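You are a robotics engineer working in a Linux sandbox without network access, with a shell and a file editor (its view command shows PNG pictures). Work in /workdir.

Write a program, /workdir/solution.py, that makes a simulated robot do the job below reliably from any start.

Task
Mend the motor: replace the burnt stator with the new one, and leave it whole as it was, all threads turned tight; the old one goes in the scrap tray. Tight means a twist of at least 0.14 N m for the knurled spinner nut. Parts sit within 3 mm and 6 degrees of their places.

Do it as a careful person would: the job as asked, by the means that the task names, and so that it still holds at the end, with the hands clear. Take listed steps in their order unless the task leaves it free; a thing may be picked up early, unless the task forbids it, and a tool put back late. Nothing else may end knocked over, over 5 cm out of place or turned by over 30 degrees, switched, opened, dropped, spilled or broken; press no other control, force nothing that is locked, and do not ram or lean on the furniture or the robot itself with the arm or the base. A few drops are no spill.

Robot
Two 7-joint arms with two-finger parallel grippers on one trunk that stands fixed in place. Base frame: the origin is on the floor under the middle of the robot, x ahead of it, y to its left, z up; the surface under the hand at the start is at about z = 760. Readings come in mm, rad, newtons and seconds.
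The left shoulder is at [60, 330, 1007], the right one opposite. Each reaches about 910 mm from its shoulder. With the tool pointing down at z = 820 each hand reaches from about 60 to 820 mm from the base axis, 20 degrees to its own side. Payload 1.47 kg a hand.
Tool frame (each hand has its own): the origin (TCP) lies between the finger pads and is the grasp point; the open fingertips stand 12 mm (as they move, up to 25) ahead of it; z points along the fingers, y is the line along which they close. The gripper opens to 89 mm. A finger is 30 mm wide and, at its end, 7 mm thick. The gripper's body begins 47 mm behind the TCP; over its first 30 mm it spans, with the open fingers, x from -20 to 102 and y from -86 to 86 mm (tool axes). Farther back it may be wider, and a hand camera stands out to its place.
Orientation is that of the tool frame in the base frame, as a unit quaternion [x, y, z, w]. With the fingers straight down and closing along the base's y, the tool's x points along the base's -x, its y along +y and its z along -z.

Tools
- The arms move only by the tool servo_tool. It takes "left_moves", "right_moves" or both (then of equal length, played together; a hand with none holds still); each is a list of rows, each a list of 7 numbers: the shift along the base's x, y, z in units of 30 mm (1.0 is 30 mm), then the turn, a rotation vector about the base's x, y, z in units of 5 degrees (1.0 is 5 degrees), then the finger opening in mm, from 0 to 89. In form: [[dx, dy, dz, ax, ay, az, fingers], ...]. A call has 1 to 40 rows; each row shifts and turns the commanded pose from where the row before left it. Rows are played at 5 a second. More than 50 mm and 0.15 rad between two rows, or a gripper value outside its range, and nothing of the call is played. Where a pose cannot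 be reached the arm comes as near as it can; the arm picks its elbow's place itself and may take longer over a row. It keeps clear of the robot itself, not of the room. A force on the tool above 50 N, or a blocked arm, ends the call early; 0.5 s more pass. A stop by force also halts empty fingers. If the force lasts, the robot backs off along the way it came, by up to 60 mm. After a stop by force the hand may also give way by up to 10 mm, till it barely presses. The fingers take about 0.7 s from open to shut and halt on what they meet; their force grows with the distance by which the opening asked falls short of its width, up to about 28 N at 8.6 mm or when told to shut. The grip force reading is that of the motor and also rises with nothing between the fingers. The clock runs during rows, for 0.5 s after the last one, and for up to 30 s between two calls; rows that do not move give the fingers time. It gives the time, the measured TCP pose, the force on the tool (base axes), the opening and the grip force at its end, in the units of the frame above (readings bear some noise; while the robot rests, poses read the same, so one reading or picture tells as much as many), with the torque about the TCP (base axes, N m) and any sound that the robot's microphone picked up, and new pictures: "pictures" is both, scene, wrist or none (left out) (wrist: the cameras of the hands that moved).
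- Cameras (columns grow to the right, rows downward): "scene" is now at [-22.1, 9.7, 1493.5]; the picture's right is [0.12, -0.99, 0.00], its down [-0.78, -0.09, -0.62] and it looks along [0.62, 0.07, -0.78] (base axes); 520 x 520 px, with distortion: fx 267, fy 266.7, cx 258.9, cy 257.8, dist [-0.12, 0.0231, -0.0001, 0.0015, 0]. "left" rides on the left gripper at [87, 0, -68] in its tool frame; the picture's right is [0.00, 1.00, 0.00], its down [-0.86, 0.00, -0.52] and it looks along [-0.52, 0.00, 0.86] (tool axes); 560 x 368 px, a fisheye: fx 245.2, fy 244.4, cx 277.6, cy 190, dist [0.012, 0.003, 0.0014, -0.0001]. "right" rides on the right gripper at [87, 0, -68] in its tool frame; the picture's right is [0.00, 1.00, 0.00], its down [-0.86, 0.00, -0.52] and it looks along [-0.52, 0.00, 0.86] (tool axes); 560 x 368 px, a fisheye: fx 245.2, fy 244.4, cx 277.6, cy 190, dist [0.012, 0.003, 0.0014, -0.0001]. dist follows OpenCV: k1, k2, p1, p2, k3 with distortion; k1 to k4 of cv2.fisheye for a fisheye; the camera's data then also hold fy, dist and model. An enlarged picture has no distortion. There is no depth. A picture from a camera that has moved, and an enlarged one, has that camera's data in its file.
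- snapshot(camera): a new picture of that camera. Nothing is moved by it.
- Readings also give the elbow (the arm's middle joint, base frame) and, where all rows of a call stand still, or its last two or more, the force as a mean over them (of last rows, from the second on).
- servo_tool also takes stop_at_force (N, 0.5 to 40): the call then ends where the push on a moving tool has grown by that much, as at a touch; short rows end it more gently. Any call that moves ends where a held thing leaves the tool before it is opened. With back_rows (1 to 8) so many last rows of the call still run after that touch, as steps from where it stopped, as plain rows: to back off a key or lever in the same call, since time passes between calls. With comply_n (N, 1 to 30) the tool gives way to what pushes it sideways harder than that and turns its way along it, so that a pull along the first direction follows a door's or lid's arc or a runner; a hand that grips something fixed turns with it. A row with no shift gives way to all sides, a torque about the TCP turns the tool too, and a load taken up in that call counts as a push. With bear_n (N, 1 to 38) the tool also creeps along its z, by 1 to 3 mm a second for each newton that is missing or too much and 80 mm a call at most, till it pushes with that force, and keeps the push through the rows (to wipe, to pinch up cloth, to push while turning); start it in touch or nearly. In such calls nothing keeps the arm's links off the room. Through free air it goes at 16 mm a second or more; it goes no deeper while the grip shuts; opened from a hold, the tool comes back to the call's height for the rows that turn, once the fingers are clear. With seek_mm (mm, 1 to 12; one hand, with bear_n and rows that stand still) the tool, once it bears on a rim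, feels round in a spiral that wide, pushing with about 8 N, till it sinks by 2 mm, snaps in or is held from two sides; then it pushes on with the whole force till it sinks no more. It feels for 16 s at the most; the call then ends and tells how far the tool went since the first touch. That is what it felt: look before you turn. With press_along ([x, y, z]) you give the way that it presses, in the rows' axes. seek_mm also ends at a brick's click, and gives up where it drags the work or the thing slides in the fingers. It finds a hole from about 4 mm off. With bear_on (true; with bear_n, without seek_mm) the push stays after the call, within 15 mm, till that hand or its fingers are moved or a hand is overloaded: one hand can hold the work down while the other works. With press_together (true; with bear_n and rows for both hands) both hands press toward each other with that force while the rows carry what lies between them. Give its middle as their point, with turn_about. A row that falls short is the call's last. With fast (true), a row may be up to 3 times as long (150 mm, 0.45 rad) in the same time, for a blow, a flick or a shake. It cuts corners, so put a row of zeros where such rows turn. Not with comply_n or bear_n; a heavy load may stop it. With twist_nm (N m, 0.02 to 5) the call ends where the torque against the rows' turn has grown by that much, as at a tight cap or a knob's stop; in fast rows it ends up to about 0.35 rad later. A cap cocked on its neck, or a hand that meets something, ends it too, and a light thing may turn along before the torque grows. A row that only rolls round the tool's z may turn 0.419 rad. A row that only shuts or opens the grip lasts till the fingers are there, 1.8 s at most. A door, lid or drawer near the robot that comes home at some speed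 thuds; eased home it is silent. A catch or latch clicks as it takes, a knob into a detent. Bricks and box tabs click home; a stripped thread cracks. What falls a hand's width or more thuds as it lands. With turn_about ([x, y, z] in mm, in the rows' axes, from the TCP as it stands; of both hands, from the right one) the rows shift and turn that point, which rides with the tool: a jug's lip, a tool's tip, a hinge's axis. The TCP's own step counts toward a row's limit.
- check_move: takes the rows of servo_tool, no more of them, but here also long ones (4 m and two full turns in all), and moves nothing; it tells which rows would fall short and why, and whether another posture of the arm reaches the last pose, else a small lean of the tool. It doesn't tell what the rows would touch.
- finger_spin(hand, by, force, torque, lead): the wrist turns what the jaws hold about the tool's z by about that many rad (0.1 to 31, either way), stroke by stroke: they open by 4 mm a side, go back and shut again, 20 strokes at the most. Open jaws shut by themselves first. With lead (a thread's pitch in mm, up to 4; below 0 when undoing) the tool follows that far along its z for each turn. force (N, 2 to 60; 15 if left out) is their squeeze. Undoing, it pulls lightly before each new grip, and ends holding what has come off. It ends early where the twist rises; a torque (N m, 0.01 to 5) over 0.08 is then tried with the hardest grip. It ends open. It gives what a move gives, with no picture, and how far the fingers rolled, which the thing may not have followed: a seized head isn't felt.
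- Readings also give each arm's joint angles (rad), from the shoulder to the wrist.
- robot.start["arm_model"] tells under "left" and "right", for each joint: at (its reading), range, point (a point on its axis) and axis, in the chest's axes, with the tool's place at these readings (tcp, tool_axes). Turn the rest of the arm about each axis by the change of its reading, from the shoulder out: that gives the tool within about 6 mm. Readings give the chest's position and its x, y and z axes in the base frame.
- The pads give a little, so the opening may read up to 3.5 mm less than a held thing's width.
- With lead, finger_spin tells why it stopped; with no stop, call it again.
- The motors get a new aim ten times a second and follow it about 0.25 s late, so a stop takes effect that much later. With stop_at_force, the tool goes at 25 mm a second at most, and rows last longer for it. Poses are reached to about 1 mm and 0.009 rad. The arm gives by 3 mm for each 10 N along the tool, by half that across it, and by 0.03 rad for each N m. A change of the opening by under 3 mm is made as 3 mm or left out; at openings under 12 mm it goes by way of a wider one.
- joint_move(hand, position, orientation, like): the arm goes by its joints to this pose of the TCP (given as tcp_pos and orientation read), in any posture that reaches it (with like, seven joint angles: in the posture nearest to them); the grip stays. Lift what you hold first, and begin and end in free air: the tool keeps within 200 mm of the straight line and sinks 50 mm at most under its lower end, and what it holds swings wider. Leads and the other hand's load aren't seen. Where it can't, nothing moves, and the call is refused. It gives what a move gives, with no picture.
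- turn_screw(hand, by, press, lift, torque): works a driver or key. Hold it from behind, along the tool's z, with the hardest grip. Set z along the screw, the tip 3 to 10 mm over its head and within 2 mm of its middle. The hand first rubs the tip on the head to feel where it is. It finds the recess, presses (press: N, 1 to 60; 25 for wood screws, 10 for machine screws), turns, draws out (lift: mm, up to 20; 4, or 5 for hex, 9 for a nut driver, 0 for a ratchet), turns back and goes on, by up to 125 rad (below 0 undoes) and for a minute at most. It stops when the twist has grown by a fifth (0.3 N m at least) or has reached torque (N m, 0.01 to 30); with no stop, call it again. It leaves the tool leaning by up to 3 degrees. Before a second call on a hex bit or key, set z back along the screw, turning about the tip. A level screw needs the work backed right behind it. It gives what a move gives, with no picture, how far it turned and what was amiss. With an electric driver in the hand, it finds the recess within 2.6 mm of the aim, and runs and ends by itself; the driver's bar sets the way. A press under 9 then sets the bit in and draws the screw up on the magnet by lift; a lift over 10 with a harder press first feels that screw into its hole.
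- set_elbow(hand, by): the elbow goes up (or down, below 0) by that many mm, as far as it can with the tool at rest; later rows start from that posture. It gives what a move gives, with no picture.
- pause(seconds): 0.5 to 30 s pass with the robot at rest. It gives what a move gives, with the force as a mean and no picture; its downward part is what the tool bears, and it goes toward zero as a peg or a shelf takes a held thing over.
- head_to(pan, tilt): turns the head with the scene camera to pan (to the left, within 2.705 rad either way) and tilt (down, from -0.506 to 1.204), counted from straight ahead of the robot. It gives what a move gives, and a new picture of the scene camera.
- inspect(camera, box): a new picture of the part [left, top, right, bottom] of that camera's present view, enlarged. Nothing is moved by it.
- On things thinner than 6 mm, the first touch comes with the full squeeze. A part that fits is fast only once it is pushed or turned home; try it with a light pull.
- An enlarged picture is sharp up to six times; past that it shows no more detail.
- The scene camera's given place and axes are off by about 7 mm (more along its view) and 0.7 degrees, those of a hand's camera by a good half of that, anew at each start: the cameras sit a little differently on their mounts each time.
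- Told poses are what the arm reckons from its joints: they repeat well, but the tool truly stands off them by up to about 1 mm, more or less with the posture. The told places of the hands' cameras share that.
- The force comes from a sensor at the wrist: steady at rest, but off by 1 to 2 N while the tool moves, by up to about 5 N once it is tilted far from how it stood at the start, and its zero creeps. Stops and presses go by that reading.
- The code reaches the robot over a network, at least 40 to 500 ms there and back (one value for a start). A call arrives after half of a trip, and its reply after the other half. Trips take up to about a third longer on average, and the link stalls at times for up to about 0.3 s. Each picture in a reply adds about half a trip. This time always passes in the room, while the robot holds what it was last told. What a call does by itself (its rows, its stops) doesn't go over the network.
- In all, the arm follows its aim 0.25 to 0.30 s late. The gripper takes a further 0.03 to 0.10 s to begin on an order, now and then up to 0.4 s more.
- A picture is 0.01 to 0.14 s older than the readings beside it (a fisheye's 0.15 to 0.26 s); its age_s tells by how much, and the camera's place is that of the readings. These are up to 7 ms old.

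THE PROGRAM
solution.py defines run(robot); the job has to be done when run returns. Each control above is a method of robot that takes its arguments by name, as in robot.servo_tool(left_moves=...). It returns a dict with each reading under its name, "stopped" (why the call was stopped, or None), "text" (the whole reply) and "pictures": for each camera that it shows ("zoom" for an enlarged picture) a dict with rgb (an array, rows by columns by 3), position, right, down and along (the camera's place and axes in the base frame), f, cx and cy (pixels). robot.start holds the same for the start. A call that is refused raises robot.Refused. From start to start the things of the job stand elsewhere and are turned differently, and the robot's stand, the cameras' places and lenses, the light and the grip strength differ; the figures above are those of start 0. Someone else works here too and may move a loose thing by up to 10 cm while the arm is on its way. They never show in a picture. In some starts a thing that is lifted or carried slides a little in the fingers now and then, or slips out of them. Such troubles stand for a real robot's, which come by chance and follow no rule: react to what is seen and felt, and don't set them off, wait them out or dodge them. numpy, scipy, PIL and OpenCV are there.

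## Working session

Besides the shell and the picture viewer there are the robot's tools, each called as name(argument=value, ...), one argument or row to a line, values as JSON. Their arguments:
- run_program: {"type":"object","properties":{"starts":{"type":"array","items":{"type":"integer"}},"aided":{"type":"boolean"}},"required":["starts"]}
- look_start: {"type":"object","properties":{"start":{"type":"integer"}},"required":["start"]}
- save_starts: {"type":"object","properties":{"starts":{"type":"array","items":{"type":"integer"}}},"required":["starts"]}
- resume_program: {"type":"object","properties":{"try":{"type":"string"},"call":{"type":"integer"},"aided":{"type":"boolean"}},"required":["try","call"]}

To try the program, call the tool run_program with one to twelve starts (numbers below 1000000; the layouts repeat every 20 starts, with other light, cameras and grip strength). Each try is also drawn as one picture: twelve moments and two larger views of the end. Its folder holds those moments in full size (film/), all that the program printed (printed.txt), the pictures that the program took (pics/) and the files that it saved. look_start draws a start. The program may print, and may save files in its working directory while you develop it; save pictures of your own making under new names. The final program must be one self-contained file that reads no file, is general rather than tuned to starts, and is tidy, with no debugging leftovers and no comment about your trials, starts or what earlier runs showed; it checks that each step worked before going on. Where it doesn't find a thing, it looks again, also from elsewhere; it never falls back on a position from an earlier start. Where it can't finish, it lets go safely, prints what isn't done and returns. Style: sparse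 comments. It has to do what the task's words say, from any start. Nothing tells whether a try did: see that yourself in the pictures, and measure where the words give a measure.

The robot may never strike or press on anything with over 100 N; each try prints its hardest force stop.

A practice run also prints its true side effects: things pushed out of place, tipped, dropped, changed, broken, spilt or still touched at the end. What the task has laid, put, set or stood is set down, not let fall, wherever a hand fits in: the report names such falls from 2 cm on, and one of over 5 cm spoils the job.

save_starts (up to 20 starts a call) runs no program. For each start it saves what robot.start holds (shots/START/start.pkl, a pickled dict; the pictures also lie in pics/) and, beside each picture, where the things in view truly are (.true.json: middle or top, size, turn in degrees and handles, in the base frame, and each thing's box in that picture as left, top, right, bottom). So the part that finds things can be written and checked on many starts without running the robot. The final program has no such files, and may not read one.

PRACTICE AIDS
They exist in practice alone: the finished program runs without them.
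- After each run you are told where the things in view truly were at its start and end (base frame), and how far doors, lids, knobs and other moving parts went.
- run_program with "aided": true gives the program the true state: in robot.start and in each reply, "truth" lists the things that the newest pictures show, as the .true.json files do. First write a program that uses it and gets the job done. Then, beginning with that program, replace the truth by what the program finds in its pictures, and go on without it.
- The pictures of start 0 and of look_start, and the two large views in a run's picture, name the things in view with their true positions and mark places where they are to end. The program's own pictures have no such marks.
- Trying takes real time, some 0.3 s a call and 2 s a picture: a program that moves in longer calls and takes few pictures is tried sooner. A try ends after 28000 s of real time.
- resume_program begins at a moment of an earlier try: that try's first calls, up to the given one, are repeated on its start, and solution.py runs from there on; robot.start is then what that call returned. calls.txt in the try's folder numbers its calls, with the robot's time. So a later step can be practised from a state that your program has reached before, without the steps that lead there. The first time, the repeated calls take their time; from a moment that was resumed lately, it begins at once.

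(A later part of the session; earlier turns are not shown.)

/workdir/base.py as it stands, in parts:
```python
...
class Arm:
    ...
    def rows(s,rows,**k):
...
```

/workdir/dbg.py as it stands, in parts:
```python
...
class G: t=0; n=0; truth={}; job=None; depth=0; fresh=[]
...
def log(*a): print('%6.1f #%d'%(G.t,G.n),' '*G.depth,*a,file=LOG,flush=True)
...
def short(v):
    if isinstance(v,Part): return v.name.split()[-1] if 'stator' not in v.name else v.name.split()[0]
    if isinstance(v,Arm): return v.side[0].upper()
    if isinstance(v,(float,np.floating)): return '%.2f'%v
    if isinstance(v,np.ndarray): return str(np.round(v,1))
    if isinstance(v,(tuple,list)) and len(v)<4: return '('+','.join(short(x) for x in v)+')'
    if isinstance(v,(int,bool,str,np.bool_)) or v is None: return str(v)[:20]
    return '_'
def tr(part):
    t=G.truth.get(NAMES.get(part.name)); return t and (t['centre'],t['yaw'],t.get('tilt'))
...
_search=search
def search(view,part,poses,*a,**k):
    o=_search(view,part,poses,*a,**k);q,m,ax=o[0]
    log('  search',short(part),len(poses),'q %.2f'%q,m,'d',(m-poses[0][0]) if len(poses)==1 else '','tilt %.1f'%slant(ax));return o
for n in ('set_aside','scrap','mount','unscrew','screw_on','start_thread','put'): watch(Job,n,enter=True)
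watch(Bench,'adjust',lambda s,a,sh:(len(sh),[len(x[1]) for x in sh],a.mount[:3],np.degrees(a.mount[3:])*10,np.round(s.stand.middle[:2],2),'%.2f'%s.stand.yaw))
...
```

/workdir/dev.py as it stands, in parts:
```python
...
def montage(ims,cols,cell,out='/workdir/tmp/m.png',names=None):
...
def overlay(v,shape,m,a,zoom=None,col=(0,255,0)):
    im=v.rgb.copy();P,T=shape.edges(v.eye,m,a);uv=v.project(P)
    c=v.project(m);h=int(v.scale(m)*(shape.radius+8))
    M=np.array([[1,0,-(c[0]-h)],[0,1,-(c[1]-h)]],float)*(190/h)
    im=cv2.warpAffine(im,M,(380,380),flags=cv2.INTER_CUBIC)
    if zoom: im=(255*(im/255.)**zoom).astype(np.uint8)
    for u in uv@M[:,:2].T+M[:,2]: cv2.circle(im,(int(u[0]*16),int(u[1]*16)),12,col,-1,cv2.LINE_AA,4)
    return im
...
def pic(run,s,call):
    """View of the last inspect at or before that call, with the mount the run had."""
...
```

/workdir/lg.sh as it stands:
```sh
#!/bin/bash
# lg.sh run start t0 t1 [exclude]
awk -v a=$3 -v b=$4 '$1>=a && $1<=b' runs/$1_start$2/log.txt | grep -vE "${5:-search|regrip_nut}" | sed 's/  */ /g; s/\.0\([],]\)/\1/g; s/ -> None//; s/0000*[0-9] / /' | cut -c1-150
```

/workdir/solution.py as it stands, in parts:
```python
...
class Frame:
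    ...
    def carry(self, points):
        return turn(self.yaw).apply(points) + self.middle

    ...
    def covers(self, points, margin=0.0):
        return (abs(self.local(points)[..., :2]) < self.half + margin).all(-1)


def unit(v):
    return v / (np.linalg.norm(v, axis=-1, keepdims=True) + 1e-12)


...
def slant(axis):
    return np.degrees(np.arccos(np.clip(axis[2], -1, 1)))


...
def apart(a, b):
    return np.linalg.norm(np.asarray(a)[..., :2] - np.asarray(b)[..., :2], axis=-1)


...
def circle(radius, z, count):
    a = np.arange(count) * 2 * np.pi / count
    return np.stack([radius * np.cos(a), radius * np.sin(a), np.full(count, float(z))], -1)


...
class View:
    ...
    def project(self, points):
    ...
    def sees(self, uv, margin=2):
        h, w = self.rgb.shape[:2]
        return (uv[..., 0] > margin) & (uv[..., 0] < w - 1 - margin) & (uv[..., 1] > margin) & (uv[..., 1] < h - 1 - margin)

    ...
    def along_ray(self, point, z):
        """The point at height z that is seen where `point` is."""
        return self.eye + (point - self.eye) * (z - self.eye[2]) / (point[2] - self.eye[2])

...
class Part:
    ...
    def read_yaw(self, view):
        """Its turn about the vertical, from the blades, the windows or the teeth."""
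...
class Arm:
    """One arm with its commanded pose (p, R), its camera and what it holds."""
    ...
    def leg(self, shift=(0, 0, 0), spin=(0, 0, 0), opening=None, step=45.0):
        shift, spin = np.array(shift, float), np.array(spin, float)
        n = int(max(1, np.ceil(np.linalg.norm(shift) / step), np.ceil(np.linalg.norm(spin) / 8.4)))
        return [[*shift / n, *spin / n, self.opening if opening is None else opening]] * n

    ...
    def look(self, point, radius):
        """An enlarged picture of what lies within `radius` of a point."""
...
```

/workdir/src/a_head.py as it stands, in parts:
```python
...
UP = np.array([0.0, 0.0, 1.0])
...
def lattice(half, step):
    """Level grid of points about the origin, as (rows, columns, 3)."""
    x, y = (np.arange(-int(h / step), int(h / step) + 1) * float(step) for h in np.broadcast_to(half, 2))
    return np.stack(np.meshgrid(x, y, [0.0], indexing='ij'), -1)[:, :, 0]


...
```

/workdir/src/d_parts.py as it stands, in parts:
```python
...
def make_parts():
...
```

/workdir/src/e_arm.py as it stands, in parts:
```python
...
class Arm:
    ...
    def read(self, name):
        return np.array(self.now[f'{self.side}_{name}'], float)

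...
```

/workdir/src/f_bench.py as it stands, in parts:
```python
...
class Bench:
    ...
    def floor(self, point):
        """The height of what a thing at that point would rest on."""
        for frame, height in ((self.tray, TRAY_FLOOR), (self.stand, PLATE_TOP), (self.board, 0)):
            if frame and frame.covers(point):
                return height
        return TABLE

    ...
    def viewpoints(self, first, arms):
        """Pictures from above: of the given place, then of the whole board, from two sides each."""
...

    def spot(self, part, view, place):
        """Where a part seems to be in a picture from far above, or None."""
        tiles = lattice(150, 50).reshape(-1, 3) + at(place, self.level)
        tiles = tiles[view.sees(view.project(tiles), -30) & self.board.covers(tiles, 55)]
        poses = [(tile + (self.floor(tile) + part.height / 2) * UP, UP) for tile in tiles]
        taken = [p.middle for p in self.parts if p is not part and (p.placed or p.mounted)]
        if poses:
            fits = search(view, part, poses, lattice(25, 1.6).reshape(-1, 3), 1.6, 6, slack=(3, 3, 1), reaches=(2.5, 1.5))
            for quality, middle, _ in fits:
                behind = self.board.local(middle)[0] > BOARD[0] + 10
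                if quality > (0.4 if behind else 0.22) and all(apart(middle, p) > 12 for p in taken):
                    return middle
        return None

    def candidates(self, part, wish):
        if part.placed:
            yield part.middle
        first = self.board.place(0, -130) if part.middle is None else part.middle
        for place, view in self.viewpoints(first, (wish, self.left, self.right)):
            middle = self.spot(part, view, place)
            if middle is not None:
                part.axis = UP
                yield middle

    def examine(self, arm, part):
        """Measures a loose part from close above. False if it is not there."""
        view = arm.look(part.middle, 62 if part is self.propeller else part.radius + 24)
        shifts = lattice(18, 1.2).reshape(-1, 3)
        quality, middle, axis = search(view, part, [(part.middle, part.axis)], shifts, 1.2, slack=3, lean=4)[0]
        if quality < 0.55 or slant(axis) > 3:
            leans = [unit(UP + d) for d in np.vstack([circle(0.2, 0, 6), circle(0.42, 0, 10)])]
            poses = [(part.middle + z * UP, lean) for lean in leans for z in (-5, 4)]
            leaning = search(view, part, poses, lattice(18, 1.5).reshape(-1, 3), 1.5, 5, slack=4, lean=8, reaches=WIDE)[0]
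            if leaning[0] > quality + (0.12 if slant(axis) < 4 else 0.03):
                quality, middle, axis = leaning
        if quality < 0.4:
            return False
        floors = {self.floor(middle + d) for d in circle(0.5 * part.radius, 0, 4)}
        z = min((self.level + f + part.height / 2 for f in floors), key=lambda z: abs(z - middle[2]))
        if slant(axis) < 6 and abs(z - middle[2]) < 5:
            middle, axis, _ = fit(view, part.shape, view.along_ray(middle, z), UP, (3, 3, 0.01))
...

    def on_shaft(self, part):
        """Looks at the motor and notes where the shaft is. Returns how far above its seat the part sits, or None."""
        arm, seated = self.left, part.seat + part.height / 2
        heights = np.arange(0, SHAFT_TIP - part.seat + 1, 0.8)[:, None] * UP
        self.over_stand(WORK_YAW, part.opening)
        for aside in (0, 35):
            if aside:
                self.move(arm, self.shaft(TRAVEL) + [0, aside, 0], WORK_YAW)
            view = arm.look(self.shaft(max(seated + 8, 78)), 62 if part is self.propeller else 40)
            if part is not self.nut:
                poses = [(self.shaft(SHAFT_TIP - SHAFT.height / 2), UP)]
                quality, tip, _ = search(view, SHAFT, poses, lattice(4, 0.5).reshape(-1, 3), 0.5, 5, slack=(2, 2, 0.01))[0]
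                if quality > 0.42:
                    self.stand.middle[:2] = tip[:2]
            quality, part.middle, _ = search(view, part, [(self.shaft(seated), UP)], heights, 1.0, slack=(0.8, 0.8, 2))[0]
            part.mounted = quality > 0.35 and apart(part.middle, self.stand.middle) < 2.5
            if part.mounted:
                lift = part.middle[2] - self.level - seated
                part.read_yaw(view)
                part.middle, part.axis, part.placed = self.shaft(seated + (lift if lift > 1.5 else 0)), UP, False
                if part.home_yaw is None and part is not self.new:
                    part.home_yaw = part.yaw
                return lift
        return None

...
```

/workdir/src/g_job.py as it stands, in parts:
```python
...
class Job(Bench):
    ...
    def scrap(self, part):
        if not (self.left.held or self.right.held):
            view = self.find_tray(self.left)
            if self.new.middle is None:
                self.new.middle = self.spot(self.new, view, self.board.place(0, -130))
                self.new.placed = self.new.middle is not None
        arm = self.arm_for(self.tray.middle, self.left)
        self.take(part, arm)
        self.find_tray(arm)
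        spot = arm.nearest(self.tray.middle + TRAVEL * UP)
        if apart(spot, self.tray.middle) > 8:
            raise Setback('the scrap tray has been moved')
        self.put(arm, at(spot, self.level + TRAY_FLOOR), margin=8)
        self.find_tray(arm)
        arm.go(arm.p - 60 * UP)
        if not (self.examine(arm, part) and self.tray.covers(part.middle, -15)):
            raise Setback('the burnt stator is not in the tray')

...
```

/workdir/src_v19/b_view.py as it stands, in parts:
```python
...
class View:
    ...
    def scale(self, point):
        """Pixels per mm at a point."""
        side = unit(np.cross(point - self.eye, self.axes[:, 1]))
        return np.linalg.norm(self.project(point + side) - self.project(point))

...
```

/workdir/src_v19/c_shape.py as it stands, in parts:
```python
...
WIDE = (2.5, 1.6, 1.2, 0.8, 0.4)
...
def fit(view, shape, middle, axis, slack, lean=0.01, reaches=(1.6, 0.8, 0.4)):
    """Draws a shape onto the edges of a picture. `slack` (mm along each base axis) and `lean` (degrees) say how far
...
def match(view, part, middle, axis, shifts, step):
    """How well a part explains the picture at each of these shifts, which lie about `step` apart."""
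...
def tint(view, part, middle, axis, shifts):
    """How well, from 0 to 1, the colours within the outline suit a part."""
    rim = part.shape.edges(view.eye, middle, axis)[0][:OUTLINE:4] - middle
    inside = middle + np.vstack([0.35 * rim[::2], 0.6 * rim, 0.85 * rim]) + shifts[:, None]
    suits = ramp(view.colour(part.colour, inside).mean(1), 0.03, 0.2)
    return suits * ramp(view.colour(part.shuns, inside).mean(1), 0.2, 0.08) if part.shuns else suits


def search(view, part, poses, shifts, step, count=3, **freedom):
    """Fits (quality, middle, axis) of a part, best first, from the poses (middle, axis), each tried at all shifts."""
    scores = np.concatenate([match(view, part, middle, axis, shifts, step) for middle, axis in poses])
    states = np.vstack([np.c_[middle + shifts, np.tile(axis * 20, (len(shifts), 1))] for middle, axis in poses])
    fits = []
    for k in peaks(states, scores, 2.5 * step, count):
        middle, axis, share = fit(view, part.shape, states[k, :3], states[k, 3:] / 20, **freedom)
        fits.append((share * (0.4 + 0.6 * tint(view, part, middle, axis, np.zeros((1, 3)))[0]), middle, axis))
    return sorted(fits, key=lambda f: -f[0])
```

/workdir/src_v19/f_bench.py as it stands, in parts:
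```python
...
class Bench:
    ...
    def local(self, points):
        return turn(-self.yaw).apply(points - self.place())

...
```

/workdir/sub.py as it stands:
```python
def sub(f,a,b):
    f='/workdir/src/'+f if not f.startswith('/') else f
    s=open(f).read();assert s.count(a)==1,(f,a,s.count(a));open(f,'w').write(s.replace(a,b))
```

run_program(
  starts=[103,104,108,112,116,101],
  aided=true,
)

```text
start 103: the program ran to its end; ended at 508 s after 324 calls; force stops 0; side effects: none; picture: runs/020_start103/film.png
truly, at the start (base frame, mm): new stator middle [438.0, 40.0, 777.0], turned 120.0 degrees; motor bell middle [457.0, 196.0, 831.0], turned -90.0 degrees; long carbon propeller middle [457.0, 196.0, 849.0], turned -90.0 degrees; red drive washer middle [457.0, 196.0, 859.0], turned -90.0 degrees; knurled spinner nut middle [457.0, 196.0, 877.0], turned -90.0 degrees; burnt stator middle [457.0, 196.0, 828.0], turned -90.0 degrees; scrap tray top [477.0, -66.0, 773.0], turned -90.0 degrees; scrap tray middle [477.0, -66.0, 781.0], turned -90.0 degrees; lid middle [634.0, -55.0, 866.0], turned -90.0 degrees; thrust stand middle [457.0, 196.0, 821.0], turned -90.0 degrees; teal kit board middle [457.0, 196.0, 764.0], turned -90.0 degrees; propeller tub middle [634.0, -55.0, 814.0], turned -90.0 degrees; motor leaflet middle [675.0, 196.0, 875.0], turned -90.0 degrees; remote's COMPASS button middle [647.0, 449.0, 793.0], slid to -0.0 (shut 0.0, open 2.0)
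truly, at the end (base frame, mm): new stator middle [456.0, 196.0, 828.0], turned 120.0 degrees; motor bell middle [456.0, 196.0, 831.0], turned -90.0 degrees; long carbon propeller middle [456.0, 196.0, 849.0], turned -90.0 degrees; red drive washer middle [456.0, 196.0, 859.0], turned -90.0 degrees; knurled spinner nut middle [456.0, 196.0, 877.0], turned -13.0 degrees; burnt stator middle [476.0, -67.0, 781.0], turned 0.0 degrees; scrap tray top [477.0, -66.0, 773.0], turned -90.0 degrees; memory card middle [361.0, 654.0, 765.0], turned -3.0 degrees; memory card middle [388.0, 654.0, 765.0], turned 0.0 degrees; memory card middle [415.0, 654.0, 765.0], turned 3.0 degrees; usb stick middle [482.0, 654.0, 768.0], turned 6.0 degrees; thrust stand middle [456.0, 196.0, 821.0], turned -90.0 degrees; teal kit board middle [457.0, 196.0, 764.0], turned -90.0 degrees; drone battery middle [630.0, -410.0, 769.0], turned -96.0 degrees; parts tray middle [482.0, 727.0, 777.0], turned 0.0 degrees
truly, parts that move: remote's COMPASS button slides from 0 (shut) to 2 (open) mm: -0 at the start, -0 to -0 on the way, -0 at the end; yaw stick turns from 0 (shut) to 25 (open) degrees: -0 at the start, -0 to -0 on the way, -0 at the end; remote's LEVEL button slides from 0 (shut) to 2 (open) mm: -0 at the start, -0 to -0 on the way, -0 at the end; remote's MOTORS button slides from 0 (shut) to 2 (open) mm: -0 at the start, -0 to -0 on the way, -0 at the end; camera tilt slider slides from 0 (shut) to 32 (open) mm: 0 at the start, 0 to 0 on the way, 0 at the end; remote's POWER button slides from 0 (shut) to 2 (open) mm: -0 at the start, -0 to -0 on the way, -0 at the end; throttle stick turns from 0 (shut) to 25 (open) degrees: -0 at the start, -0 to -0 on the way, -0 at the end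; dotted left-hand rear propeller turns from 0 (shut) to 360 (open) degrees: -0 at the start, -0 to -0 on the way, -0 at the end
375 Again: the spinner nut was missed
The motor is mended

start 104: the program ran to its end; ended at 511 s after 327 calls; force stops 0; side effects: none; picture: runs/020_start104/film.png
truly, at the start (base frame, mm): new stator middle [552.0, 79.0, 777.0], turned 136.0 degrees; motor bell middle [507.0, 196.0, 831.0], turned -90.0 degrees; long carbon propeller middle [507.0, 196.0, 849.0], turned -90.0 degrees; red drive washer middle [507.0, 196.0, 859.0], turned -90.0 degrees; knurled spinner nut middle [507.0, 196.0, 877.0], turned -90.0 degrees; burnt stator middle [507.0, 196.0, 828.0], turned -90.0 degrees; scrap tray top [527.0, -66.0, 773.0], turned -90.0 degrees; remote's MOTORS button middle [690.0, 505.0, 793.0], slid to -0.0 (shut 0.0, open 2.0); remote's POWER button middle [686.0, 532.0, 793.0], slid to -0.0 (shut 0.0, open 2.0); scrap tray middle [527.0, -66.0, 781.0], turned -90.0 degrees; yaw stick middle [745.0, 425.0, 810.0], turned to -0.0 degrees (shut 0.0, open 25.0); throttle stick middle [731.0, 540.0, 810.0], turned to -0.0 degrees (shut 0.0, open 25.0); thrust stand middle [507.0, 196.0, 821.0], turned -90.0 degrees; usb stick middle [532.0, 654.0, 768.0], turned 6.0 degrees; memory card middle [465.0, 654.0, 765.0], turned 3.0 degrees; lid middle [684.0, -55.0, 866.0], turned -90.0 degrees
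truly, at the end (base frame, mm): new stator middle [506.0, 196.0, 828.0], turned 60.0 degrees; motor bell middle [506.0, 196.0, 831.0], turned -90.0 degrees; long carbon propeller middle [506.0, 196.0, 849.0], turned -90.0 degrees; red drive washer middle [506.0, 196.0, 859.0], turned -90.0 degrees; knurled spinner nut middle [506.0, 196.0, 877.0], turned -1.0 degrees; burnt stator middle [526.0, -66.0, 781.0], turned 0.0 degrees; scrap tray top [527.0, -66.0, 773.0], turned -90.0 degrees; memory card middle [411.0, 654.0, 765.0], turned -3.0 degrees; memory card middle [438.0, 654.0, 765.0], turned 0.0 degrees; memory card middle [465.0, 654.0, 765.0], turned 3.0 degrees; usb stick middle [532.0, 654.0, 768.0], turned 6.0 degrees; thrust stand middle [506.0, 196.0, 821.0], turned -90.0 degrees; teal kit board middle [507.0, 196.0, 764.0], turned -90.0 degrees
truly, parts that move: remote's MOTORS button slides from 0 (shut) to 2 (open) mm: -0 at the start, -0 to -0 on the way, -0 at the end; remote's POWER button slides from 0 (shut) to 2 (open) mm: -0 at the start, -0 to -0 on the way, -0 at the end; yaw stick turns from 0 (shut) to 25 (open) degrees: -0 at the start, -0 to -0 on the way, -0 at the end; throttle stick turns from 0 (shut) to 25 (open) degrees: -0 at the start, -0 to -0 on the way, -0 at the end; dotted left-hand rear propeller turns from 0 (shut) to 360 (open) degrees: -0 at the start, -0 to -0 on the way, -0 at the end; rear left drone arm turns from 0 (shut) to 52 (open) degrees: 52 at the start, 52 to 52 on the way, 52 at the end; TEST button slides from 0 (shut) to 2 (open) mm: -0 at the start, -0 to -0 on the way, -0 at the end
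The motor is mended

start 108: the program ran to its end; ended at 539 s after 341 calls; force stops 0; side effects: none; picture: runs/020_start108/film.png
truly, at the start (base frame, mm): new stator middle [577.0, -35.0, 777.0], turned -125.0 degrees; motor bell middle [557.0, 96.0, 831.0], turned -90.0 degrees; long carbon propeller middle [557.0, 96.0, 849.0], turned -90.0 degrees; red drive washer middle [557.0, 96.0, 859.0], turned -90.0 degrees; knurled spinner nut middle [557.0, 96.0, 877.0], turned -90.0 degrees; scrap tray top [577.0, -166.0, 773.0], turned -90.0 degrees; scrap tray middle [577.0, -166.0, 781.0], turned -90.0 degrees; lid middle [734.0, -155.0, 866.0], turned -90.0 degrees; thrust stand middle [557.0, 96.0, 821.0], turned -90.0 degrees; propeller tub middle [734.0, -155.0, 814.0], turned -90.0 degrees; teal kit board middle [557.0, 96.0, 764.0], turned -90.0 degrees
truly, at the end (base frame, mm): new stator middle [557.0, 96.0, 828.0], turned -120.0 degrees; motor bell middle [558.0, 96.0, 831.0], turned -92.0 degrees; long carbon propeller middle [558.0, 96.0, 849.0], turned -90.0 degrees; red drive washer middle [558.0, 96.0, 859.0], turned -90.0 degrees; knurled spinner nut middle [558.0, 96.0, 877.0], turned -29.0 degrees; burnt stator middle [577.0, -168.0, 781.0], turned 0.0 degrees; scrap tray top [578.0, -166.0, 773.0], turned -90.0 degrees; memory card middle [461.0, 554.0, 765.0], turned -3.0 degrees; memory card middle [488.0, 554.0, 765.0], turned 0.0 degrees; memory card middle [515.0, 554.0, 765.0], turned 3.0 degrees; usb stick middle [582.0, 554.0, 768.0], turned 6.0 degrees; parts tray middle [582.0, 627.0, 777.0], turned 0.0 degrees
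truly, parts that move: yaw stick turns from 0 (shut) to 25 (open) degrees: -0 at the start, -0 to -0 on the way, -0 at the end; remote's POWER button slides from 0 (shut) to 2 (open) mm: -0 at the start, -0 to -0 on the way, -0 at the end; throttle stick turns from 0 (shut) to 25 (open) degrees: -0 at the start, -0 to -0 on the way, -0 at the end; rear left drone arm turns from 0 (shut) to 52 (open) degrees: 52 at the start, 52 to 52 on the way, 52 at the end; TEST button slides from 0 (shut) to 2 (open) mm: -0 at the start, -0 to -0 on the way, -0 at the end
The motor is mended

start 112: the program ran to its end; ended at 578 s after 337 calls; force stops 0; side effects: none; picture: runs/020_start112/film.png
truly, at the start (base frame, mm): new stator middle [612.0, 123.0, 777.0], turned -71.0 degrees; motor bell middle [557.0, 246.0, 831.0], turned -90.0 degrees; long carbon propeller middle [557.0, 246.0, 849.0], turned -90.0 degrees; red drive washer middle [557.0, 246.0, 859.0], turned -90.0 degrees; knurled spinner nut middle [557.0, 246.0, 877.0], turned -90.0 degrees; burnt stator middle [557.0, 246.0, 828.0], turned -90.0 degrees; scrap tray top [577.0, -16.0, 773.0], turned -90.0 degrees; thrust stand middle [557.0, 246.0, 821.0], turned -90.0 degrees; teal kit board middle [557.0, 246.0, 764.0], turned -90.0 degrees; scrap tray middle [577.0, -16.0, 781.0], turned -90.0 degrees; lid middle [734.0, -5.0, 866.0], turned -90.0 degrees; propeller tub middle [734.0, -5.0, 814.0], turned -90.0 degrees; motor leaflet middle [775.0, 246.0, 875.0], turned -90.0 degrees
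truly, at the end (base frame, mm): new stator middle [556.0, 246.0, 828.0], turned -151.0 degrees; motor bell middle [556.0, 246.0, 831.0], turned -89.0 degrees; long carbon propeller middle [556.0, 246.0, 849.0], turned -90.0 degrees; red drive washer middle [556.0, 246.0, 859.0], turned -90.0 degrees; knurled spinner nut middle [557.0, 246.0, 877.0], turned 4.0 degrees; burnt stator middle [576.0, -19.0, 781.0], turned 0.0 degrees; scrap tray top [577.0, -16.0, 773.0], turned -90.0 degrees; memory card middle [461.0, 704.0, 765.0], turned -3.0 degrees; thrust stand middle [557.0, 246.0, 821.0], turned -90.0 degrees; memory card middle [488.0, 704.0, 765.0], turned 0.0 degrees; teal kit board middle [557.0, 246.0, 764.0], turned -90.0 degrees; memory card middle [515.0, 704.0, 765.0], turned 3.0 degrees
truly, parts that move: yaw stick turns from 0 (shut) to 25 (open) degrees: -0 at the start, -0 to -0 on the way, -0 at the end; remote's POWER button slides from 0 (shut) to 2 (open) mm: -0 at the start, -0 to -0 on the way, -0 at the end; throttle stick turns from 0 (shut) to 25 (open) degrees: -0 at the start, -0 to -0 on the way, -0 at the end; dotted left-hand rear propeller turns from 0 (shut) to 360 (open) degrees: -0 at the start, -0 to -0 on the way, -0 at the end; rear left drone arm turns from 0 (shut) to 52 (open) degrees: 52 at the start, 52 to 52 on the way, 52 at the end; TEST button slides from 0 (shut) to 2 (open) mm: -0 at the start, -0 to -0 on the way, -0 at the end
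341 Again: the bell is turned
The motor is mended

start 116: the program ran to its end; ended at 564 s after 303 calls; force stops 0; side effects: none; picture: runs/020_start116/film.png
truly, at the start (base frame, mm): new stator middle [495.0, 15.0, 777.0], turned -64.0 degrees; motor bell middle [507.0, 146.0, 831.0], turned -90.0 degrees; long carbon propeller middle [507.0, 146.0, 849.0], turned -90.0 degrees; red drive washer middle [507.0, 146.0, 859.0], turned -90.0 degrees; knurled spinner nut middle [507.0, 146.0, 877.0], turned -90.0 degrees; burnt stator middle [507.0, 146.0, 828.0], turned -90.0 degrees; scrap tray top [527.0, -116.0, 773.0], turned -90.0 degrees; scrap tray middle [527.0, -116.0, 781.0], turned -90.0 degrees; lid middle [684.0, -105.0, 866.0], turned -90.0 degrees; thrust stand middle [507.0, 146.0, 821.0], turned -90.0 degrees; teal kit board middle [507.0, 146.0, 764.0], turned -90.0 degrees; propeller tub middle [684.0, -105.0, 814.0], turned -90.0 degrees
truly, at the end (base frame, mm): new stator middle [507.0, 146.0, 828.0], turned -60.0 degrees; motor bell middle [507.0, 146.0, 831.0], turned -91.0 degrees; long carbon propeller middle [507.0, 146.0, 849.0], turned -91.0 degrees; red drive washer middle [507.0, 146.0, 859.0], turned -87.0 degrees; knurled spinner nut middle [507.0, 146.0, 877.0], turned -8.0 degrees; burnt stator middle [524.0, -120.0, 781.0], turned 1.0 degrees; scrap tray top [527.0, -116.0, 773.0], turned -90.0 degrees; memory card middle [411.0, 604.0, 765.0], turned -3.0 degrees; memory card middle [438.0, 604.0, 765.0], turned 0.0 degrees; memory card middle [465.0, 604.0, 765.0], turned 3.0 degrees; usb stick middle [532.0, 604.0, 768.0], turned 6.0 degrees; parts tray middle [532.0, 677.0, 777.0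], turned 0.0 degrees
truly, parts that move: yaw stick turns from 0 (shut) to 25 (open) degrees: -0 at the start, -0 to -0 on the way, -0 at the end; rear left drone arm turns from 0 (shut) to 52 (open) degrees: 52 at the start, 52 to 52 on the way, 52 at the end; throttle stick turns from 0 (shut) to 25 (open) degrees: -0 at the start, -0 to -0 on the way, -0 at the end; dotted left-hand rear propeller turns from 0 (shut) to 360 (open) degrees: -0 at the start, -0 to -0 on the way, -0 at the end; TEST button slides from 0 (shut) to 2 (open) mm: -0 at the start, -0 to -0 on the way, -0 at the end
The motor is mended

start 101: the program ran to its end; ended at 466 s after 304 calls; force stops 0; side effects: none; picture: runs/020_start101/film.png
truly, at the start (base frame, mm): new stator middle [439.0, 42.0, 777.0], turned -164.0 degrees; motor bell middle [507.0, 146.0, 831.0], turned -90.0 degrees; long carbon propeller middle [507.0, 146.0, 849.0], turned -90.0 degrees; red drive washer middle [507.0, 146.0, 859.0], turned -90.0 degrees; knurled spinner nut middle [507.0, 146.0, 877.0], turned -90.0 degrees; burnt stator middle [507.0, 146.0, 828.0], turned -90.0 degrees; scrap tray top [488.0, -65.0, 773.0], turned -125.0 degrees; scrap tray middle [488.0, -65.0, 781.0], turned -125.0 degrees; thrust stand middle [507.0, 146.0, 821.0], turned -90.0 degrees; lid middle [684.0, -105.0, 866.0], turned -90.0 degrees; teal kit board middle [507.0, 146.0, 764.0], turned -90.0 degrees; propeller tub middle [684.0, -105.0, 814.0], turned -90.0 degrees; memory card middle [411.0, 604.0, 765.0], turned -3.0 degrees; memory card middle [438.0, 604.0, 765.0], turned 0.0 degrees; memory card middle [465.0, 604.0, 765.0], turned 3.0 degrees; yaw stick middle [745.0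, 374.0, 810.0], turned to -0.0 degrees (shut 0.0, open 25.0)
truly, at the end (base frame, mm): new stator middle [507.0, 146.0, 828.0], turned -151.0 degrees; motor bell middle [507.0, 146.0, 831.0], turned -92.0 degrees; long carbon propeller middle [507.0, 146.0, 849.0], turned -91.0 degrees; red drive washer middle [507.0, 146.0, 859.0], turned -89.0 degrees; knurled spinner nut middle [507.0, 146.0, 877.0], turned -5.0 degrees; burnt stator middle [489.0, -65.0, 781.0], turned 150.0 degrees; scrap tray top [488.0, -65.0, 773.0], turned -125.0 degrees; memory card middle [411.0, 604.0, 765.0], turned -3.0 degrees; memory card middle [438.0, 604.0, 765.0], turned 0.0 degrees; memory card middle [465.0, 604.0, 765.0], turned 3.0 degrees; usb stick middle [532.0, 604.0, 768.0], turned 6.0 degrees; parts tray middle [532.0, 677.0, 777.0], turned 0.0 degrees
truly, parts that move: yaw stick turns from 0 (shut) to 25 (open) degrees: -0 at the start, -0 to -0 on the way, -0 at the end; rear left drone arm turns from 0 (shut) to 52 (open) degrees: 52 at the start, 52 to 52 on the way, 52 at the end; throttle stick turns from 0 (shut) to 25 (open) degrees: -0 at the start, -0 to -0 on the way, -0 at the end; dotted left-hand rear propeller turns from 0 (shut) to 360 (open) degrees: -0 at the start, -0 to -0 on the way, -0 at the end
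The motor is mended
```

```bash
cd /workdir; for s in 103 104 108 112 116 101; do echo -n "$s: "; grep -E "screws 5 " runs/020_start$s/log.txt | awk '{printf "%s ", $5}'; grep -cE "screws 110" runs/020_start$s/log.txt; done; grep -E "screws 5 " runs/020_start116/log.txt | sed 's/  */ /g' | head -18 | cut -d' ' -f6- | tr '\n' ' '; ./lg.sh 020 103 360 400 'search|regrip|screws'; ./lg.sh 020 112 305 345 'search|regrip|screws'
```

```text
103: 4 4 4 4 4 4 4 4 4 4 4 4 4 4 0
104: 4 4 4 4 4 4 4 4 4 4 4 4 4 4 4 0
108: 4 4 4 4 4 4 4 3 4 4 4 4 4 4 0
112: 4 4 4 4 4 4 4 3 4 4 3 4 4 4 4 4 4 0
116: 4 4 4 4 4 4 4 4 4 4 4 4 4 4 0
101: 4 4 4 4 4 4 4 4 4 4 4 4 4 4 0
4 [-0.1 0.1] 4 [-0.9 -0.7] 4 [0.1 0.2] 4 [-0.1 -0.4] 4 [0.1 0.1] 4 [-0.4 -0. ] 4 [-0.2 -0.1] 4 [-0.1 0.1] 4 [-0.3 0.1] 4 [ 0.1 -0. ] 4 [0. 0.1] 4 [ 0. -0.3] 4 [ 0.3 -0.5] 4 [0. 0.1]  363.2 #237 see_stand -> True (5, 2) [456.3 196.2]
 363.2 #238 on_shaft washer -> -0.81 [456.6 196.2] yaw 0.2 T ([457, 197, 859], -90, 0)
 363.2 #238 > screw_on nut
 363.2 #238 > start_thread nut
 367.0 #241 examine L nut -> True [462.2 352.6 775.2] yaw -54.8 tilt 29.0 T ([463, 357, 783], -53, 0)
 373.4 #244 lower -> 15.21 [458.9 365. 800. ] [-0.4 -0.5 1.1]
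 375.3 #246 !! AGAIN the spinner nut was missed
 375.3 #246 > screw_on nut
 375.3 #246 > start_thread nut
 379.2 #250 spot nut -> [293.5 191.5 773.6] T ([463, 357, 783], -53, 0)
 382.9 #253 examine L nut -> False [293.5 191.5 773.6] yaw -54.8 tilt 0.0 T ([463, 357, 783], -53, 0)
 388.8 #256 spot nut -> [463. 354. 782.5] T ([463, 357, 783], -53, 0)
 393.8 #259 examine L nut -> True [462.9 357. 783. ] yaw -54.8 tilt 0.0 T ([463, 357, 783], -53, 0)
 399.4 #261 lower -> -0.06 [462.5 357.1 795.6] [-0.5 -0.3 0.7]
 305.9 #171 see_stand -> True (5, 2) [556.4 245. ]
 305.9 #172 on_shaft new -> -0.88 [556.5 245.2] yaw -0.7 T ([557, 246, 828], -151, 0)
 305.9 #172 > mount bell
 311.2 #175 examine L bell -> True [565. 530.4 781.9] yaw -29.2 tilt 0.0 T ([565, 531, 781], -90, 0)
 316.1 #177 lower -> -0.16 [565. 530. 801.1] [-0.6 0. 0.4]
 319.2 #179 grasp L bell w 48.1 yaw -90 off [ 0.4 -0. 19.6]
 325.1 #183 see_stand -> True (5, 2) [556.5 245.2]
 325.1 #184 regard L -> True [ 0.2 -0.5 19.6] tilt 0.3 w 47.6 pos [555.8 245.2 926.3] T ([556, 246, 906], -85, 0)
 331.0 #186 lower -> 17.60 [557. 244.1 869.1] [-1. 0.3 0.8]
 334.8 #188 wiggle 0.9 [556.3 244.4 867.5] [ 0.4 0.2 -0.6]
 336.8 #189 lower -> -0.09 [556.5 244.5 851.4] [-0.7 0.1 2.2]
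 336.8 #189 thread bell -> -0.10 [556.5 244.5 851.4] [-0.7 0.1 2.2]
 341.3 #193 see_stand -> True (5, 2) [556.5 245.2]
 341.3 #194 on_shaft bell -> 0.22 [556.4 245.2] yaw -25.8 T ([557, 246, 831], -84, 0)
 341.3 #194 !! AGAIN the bell is turned
 341.3 #194 > mount bell
 344.6 #197 see_stand -> True (5, 2) [556.4 245.3]
 344.6 #198 on_shaft bell -> 0.27 [556.4 245.2] yaw -25.7 T ([557, 246, 831], -84, 0)
```

```bash
cd /workdir && rm -f tmp/m.png; grep -B2 "examine L nut" runs/020_start103/log.txt | sed 's/  */ /g' | cut -c1-140; grep -h -B1 "examine L nut" runs/0{18,19,20}_start*/log.txt | grep "search nut" | awk '{printf "%s/%s ", $5,$7}'; cat > tmp/n1.py <<'EOF'
exec(open('/workdir/dev.py').read())
nut=make_parts()[0]
v=pic('020',103,241)('L');v2=pic('020',103,259)('L')
m=np.array([462.9,357,783.])
ims=[v.rgb,overlay(v,nut.shape,m,UP,0.7),v2.rgb,overlay(v2,nut.shape,m,UP,0.7)]
for vv in (v,v2):
    print(fit(vv,nut.shape,m,UP,3,4), tint(vv,nut,m,UP,np.zeros((1,3))))
montage(ims,4,380)
EOF
python tmp/n1.py
```

```text
 367.0 #241 search nut 1 q 0.52 [462.8 356.8 782.8] d [-0.4 -0.3 -0.2] tilt 2.1
 367.0 #241 search nut 32 q 0.69 [462.2 352.6 775.2] d tilt 29.0
 367.0 #241 examine L nut -> True [462.2 352.6 775.2] yaw -54.8 tilt 29.0 T ([463.0, 357.0, 783.0], -53.0, 0)
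--
 382.9 #253 search nut 1 q 0.18 [308.6 185.8 773.3] d [15.1 -5.7 -0.3] tilt 1.2
 382.9 #253 search nut 32 q 0.27 [280.1 195.6 768.7] d tilt 11.6
 382.9 #253 examine L nut -> False [293.5 191.5 773.6] yaw -54.8 tilt 0.0 T ([463.0, 357.0, 783.0], -53.0, 0)
--
 388.8 #256 spot nut -> [463. 354. 782.5] T ([463.0, 357.0, 783.0], -53.0, 0)
 393.8 #259 search nut 1 q 0.64 [462.9 357.1 783. ] d [-0.1 3.1 0.5] tilt 1.8
 393.8 #259 examine L nut -> True [462.9 357. 783. ] yaw -54.8 tilt 0.0 T ([463.0, 357.0, 783.0], -53.0, 0)
1/0.55 1/0.60 1/0.60 1/0.59 1/0.63 1/0.60 1/0.62 1/0.65 1/0.60 1/0.60 1/0.61 1/0.59 1/0.55 32/0.61 1/0.69 1/0.69 32/0.69 32/0.27 1/0.64 1/0.65 1/0.67 1/0.57 32/0.61 1/0.63 (array([462.78, 357.18, 783.53]), array([-0.  , -0.04,  1.  ]), np.float64(0.658834201934277)) [1.]
(array([462.83, 357.02, 782.9 ]), array([ 0.01, -0.03,  1.  ]), np.float64(0.6317847002179393)) [1.]
```

View /workdir/tmp/m.png

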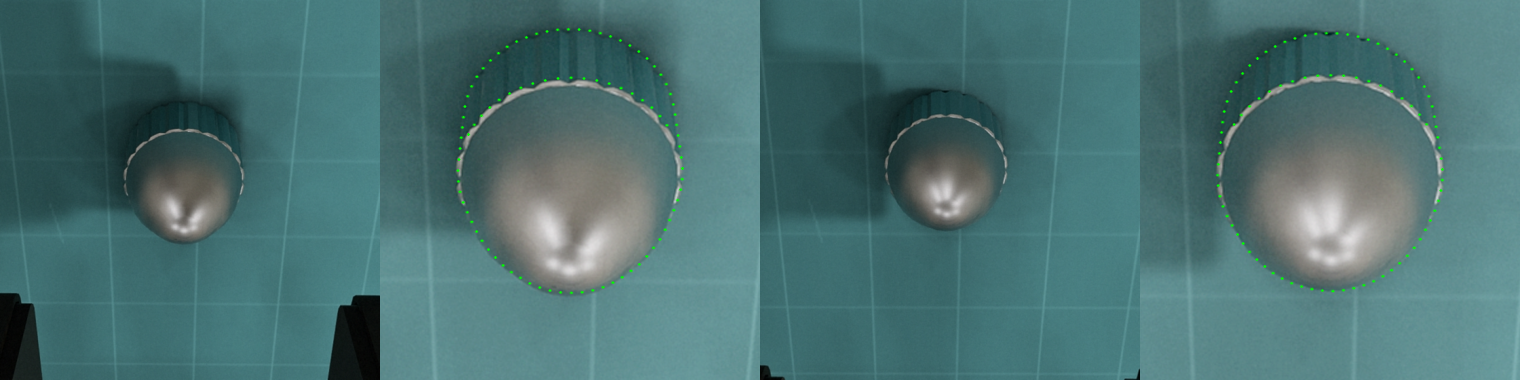

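```bash
cd /workdir && rm -f tmp/m.png; grep -B1 "spot nut" runs/020_start103/log.txt runs/019_start112/log.txt | grep search| sed 's/  */ /g' | cut -c1-140; cat > tmp/n1.py <<'EOF'
exec(open('/workdir/dev.py').read())
nut=make_parts()[0]
v=pic('020',103,250)('L');v2=pic('020',103,256)('L')
m=np.array([462.9,357,783.])
ims=[v.rgb,overlay(v,nut.shape,m,UP,0.7),v2.rgb,overlay(v2,nut.shape,m,UP,0.7)]
for vv in (v,v2):
    print(vv.rgb.shape,vv.scale(m),fit(vv,nut.shape,m,UP,(3,3,1),reaches=(2.5,1.5)), tint(vv,nut,m,UP,np.zeros((1,3))), match(vv,nut,m,UP,np.zeros((1,3)),1.6))
    tiles=lattice(150,50).reshape(-1,3)+m+[3,5,0]
    for q,mm,_ in search(vv,nut,[(t,UP) for t in tiles],lattice(25,1.6).reshape(-1,3),1.6,6,slack=(3,3,1),reaches=(2.5,1.5)): print('  %.2f'%q,mm)
montage(ims,4,380)
EOF
python tmp/n1.py
```

```text
runs/020_start103/log.txt- 379.2 #250 search nut 47 q 0.33 [293.5 191.5 773.6] d tilt 0.0
runs/020_start103/log.txt- 388.8 #256 search nut 48 q 0.33 [463. 354. 782.5] d tilt 0.0
runs/019_start112/log.txt- 143.6 #81 search nut 42 q 0.37 [504.5 395.1 783.3] d tilt 0.0
(560, 560, 3) 1.4974269831495604 (array([462.59, 358.23, 783.71]), array([-0.,  0.,  1.]), np.float64(0.407892176522734)) [1.] [0.47]
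  0.31 [597.95 356.29 782.93]
  0.26 [458.8  360.85 783.42]
  0.21 [459.83 355.72 782.95]
  0.21 [597.01 333.07 783.19]
  0.20 [454.66 217.06 782.92]
  0.16 [466.3  358.7  782.45]
(560, 560, 3) 1.4627744445134576 (array([462.77, 357.27, 783.63]), array([-0., -0.,  1.]), np.float64(0.4711694257819182)) [1.] [0.51]
  0.43 [463.11 357.42 783.69]
  0.33 [462.5  353.79 782.73]
  0.27 [311.79 452.48 782.97]
  0.26 [597.26 293.86 782.69]
  0.26 [459.2  355.91 782.95]
  0.23 [308.96 379.34 782.8 ]
```

View /workdir/tmp/m.png

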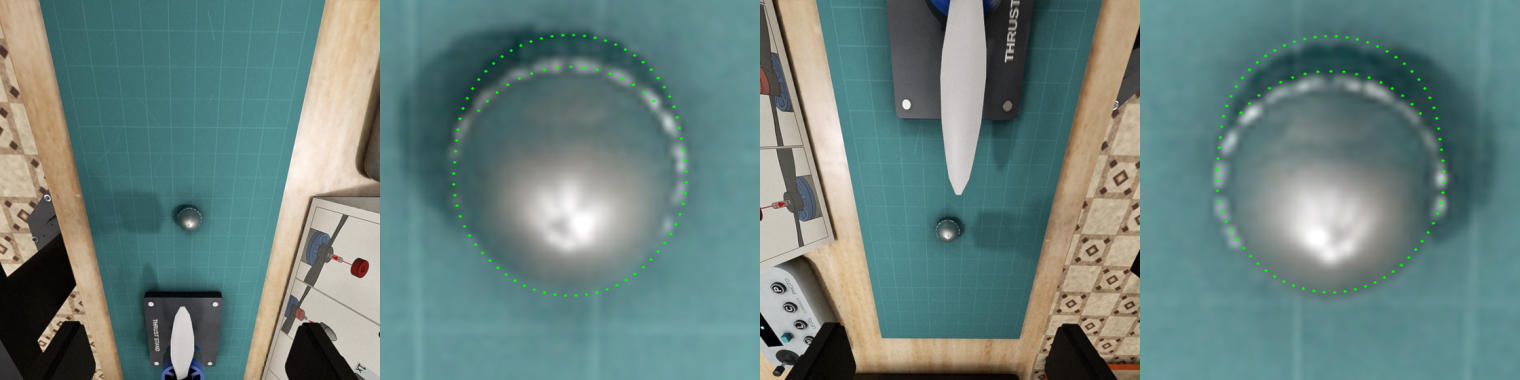

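```bash
cd /workdir && python - <<'EOF'
from sub import sub
s=open('/workdir/src/f_bench.py').read()
a=s.index('    def spot(self');b=s.index('    def on_shaft')
s=s[:a]+'''    def spot(self, part, view, place):
        """Where a part seems to be in a picture from far above, the likeliest place first."""
        tiles = self.board.carry(lattice((150, 350), 50)[1:].reshape(-1, 3) - [25, 0, 0])
        tiles = tiles[view.sees(view.project(tiles), -30) & (apart(tiles, place) < 220)]
        taken, found = [p.middle for p in self.parts if p is not part and (p.placed or p.mounted)], []
        for some, weight in ((tiles[self.board.covers(tiles)], 1.0), (tiles[~self.board.covers(tiles)], 0.4)):
            poses = [(tile + (self.floor(tile) + part.height / 2) * UP, UP) for tile in some]
            fits = search(view, part, poses, lattice(26, 1.6).reshape(-1, 3), 1.6, 6, slack=(3, 3, 1), reaches=(2.5, 1.5))
            found += [(quality * weight, *middle) for quality, middle, _ in fits if all(apart(middle, p) > 12 for p in taken)]
        return [np.array(middle) for quality, *middle in sorted(found, reverse=True) if quality > 0.15]

    def candidates(self, part, wish):
        if part.placed:
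            yield part.middle
        first, tried = self.board.place(0, -130) if part.middle is None else part.middle, []
        for place, view in self.viewpoints(first, (wish, self.left, self.right)):
            for middle in self.spot(part, view, place)[:3]:
                if sum(apart(middle, other) < 15 for other in tried) < 2:
                    tried.append(middle)
                    part.axis = UP
                    yield middle
                    break

    def sunk(self, part, middle, axis):
        """Whether a part in that pose would reach into what it rests on."""
        lowest = middle[2] - part.height / 2 * abs(axis[2]) - part.radius * apart(axis, UP)
        return lowest < self.level + min(self.floor(middle + d) for d in circle(part.radius, 0, 4)) - 5

    def examine(self, arm, part):
        """Measures a loose part from close above. False if it is not there."""
        view = arm.look(part.middle, 62 if part is self.propeller else part.radius + 24)
        shifts = lattice(18, 1.2).reshape(-1, 3)
        quality, middle, axis = search(view, part, [(part.middle, part.axis)], shifts, 1.2, 5, slack=3, lean=4)[0]
        if quality < 0.55 or slant(axis) > 3:
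            leans = [unit(UP + d) for d in np.vstack([circle(0.2, 0, 6), circle(0.42, 0, 10)])]
            poses = [(part.middle + z * UP, lean) for lean in leans for z in (-5, 4)]
            fits = search(view, part, poses, lattice(18, 1.5).reshape(-1, 3), 1.5, 6, slack=4, lean=8, reaches=WIDE)
            needed = quality + (0.12 if slant(axis) < 4 else 0.03)
            quality, middle, axis = next((f for f in fits if f[0] > needed and not self.sunk(part, *f[1:])), (quality, middle, axis))
        if quality < 0.4:
            return False
        floors = {self.floor(middle + d) for d in circle(0.5 * part.radius, 0, 4)}
        z = min((self.level + f + part.height / 2 for f in floors), key=lambda z: abs(z - middle[2]))
        if slant(axis) < 6 and abs(z - middle[2]) < 5:
            middle, axis, _ = fit(view, part.shape, view.along_ray(middle, z), UP, (3, 3, 0.01))
        part.middle, part.axis, part.placed = middle, axis, True
        part.read_yaw(view)
        return True

'''+s[b:]
open('/workdir/src/f_bench.py','w').write(s)
sub('c_shape.py','''    scores = np.concatenate([match''','''    if not poses:
        return []
    scores = np.concatenate([match''')
sub('g_job.py','''                self.new.middle = self.spot(self.new, view, self.board.place(0, -130))
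''','''                self.new.middle = next(iter(self.spot(self.new, view, self.board.place(0, -130))), None)
''')
s=open('/workdir/dbg.py').read()
s=s.replace("o=_search(view,part,poses,*a,**k);q,m,ax=o[0]","o=_search(view,part,poses,*a,**k)\n    if not o: return o\n    q,m,ax=o[0]")
s=s.replace("if isinstance(v,(tuple,list)) and len(v)<4: return '('+','.join(short(x) for x in v)+')'","if isinstance(v,(tuple,list)): return '('+','.join(short(x) for x in v[:3])+')'")
open('/workdir/dbg.py','w').write(s)
EOF
cat > drop.py <<'EOF'

_play=Arm.play
class D: rng=None; P=0.45; n=0; most=9; only=None
def play(self,rows,**o):
    if D.rng is None: D.rng=np.random.default_rng(int(abs(self.robot.start['pictures']['left']['rgb'].astype(np.int64).sum()))+SEED)
    if self.held and not o and len(rows)>=7 and D.n<D.most and (D.only is None or self.held.name in D.only) and self.p[2]>900 and np.linalg.norm(np.array(rows)[:,:2].sum(0))>30 and D.rng.random()<D.P:
        k=D.rng.integers(0,len(rows)-2);rows=np.array(rows[:k+3],float);part=self.held;rows[k+1:,6]=2*part.radius+14;D.n+=1
        p0=self.p+rows[:k+2,:3].sum(0)
        self.held=None;_play(self,rows);_play(self,self.leg(opening=0)*3);self.held=part
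        self.robot.pause(seconds=1.5);self.robot.snapshot(camera='scene');t=tr(part)
        if not t: self.robot.snapshot(camera=self.side);t=tr(part)
        log('DROP',short(part),'at',np.round(G.job.stand.local(p0)),'->',t and (np.round(G.job.stand.local(np.array(t[0]))),t[1:]))
        return _play(self,self.leg())
    return _play(self,rows,**o)
Arm.play=play
_init=Job.__init__
def init(s,r): G.job=s;_init(s,r)
Job.__init__=init
SEED=0
EOF
cat src/*.py dbg.py drop.py > solution.py; python - <<'EOF'
exec(open('/workdir/dev.py').read())
print(lattice((150,350),50)[1:].reshape(-1,3)[::15]-[25,0,0])
EOF
```

```text
[[-125. -350.    0.]
 [ -75. -350.    0.]
 [ -25. -350.    0.]
 [  25. -350.    0.]
 [  75. -350.    0.]
 [ 125. -350.    0.]]
```

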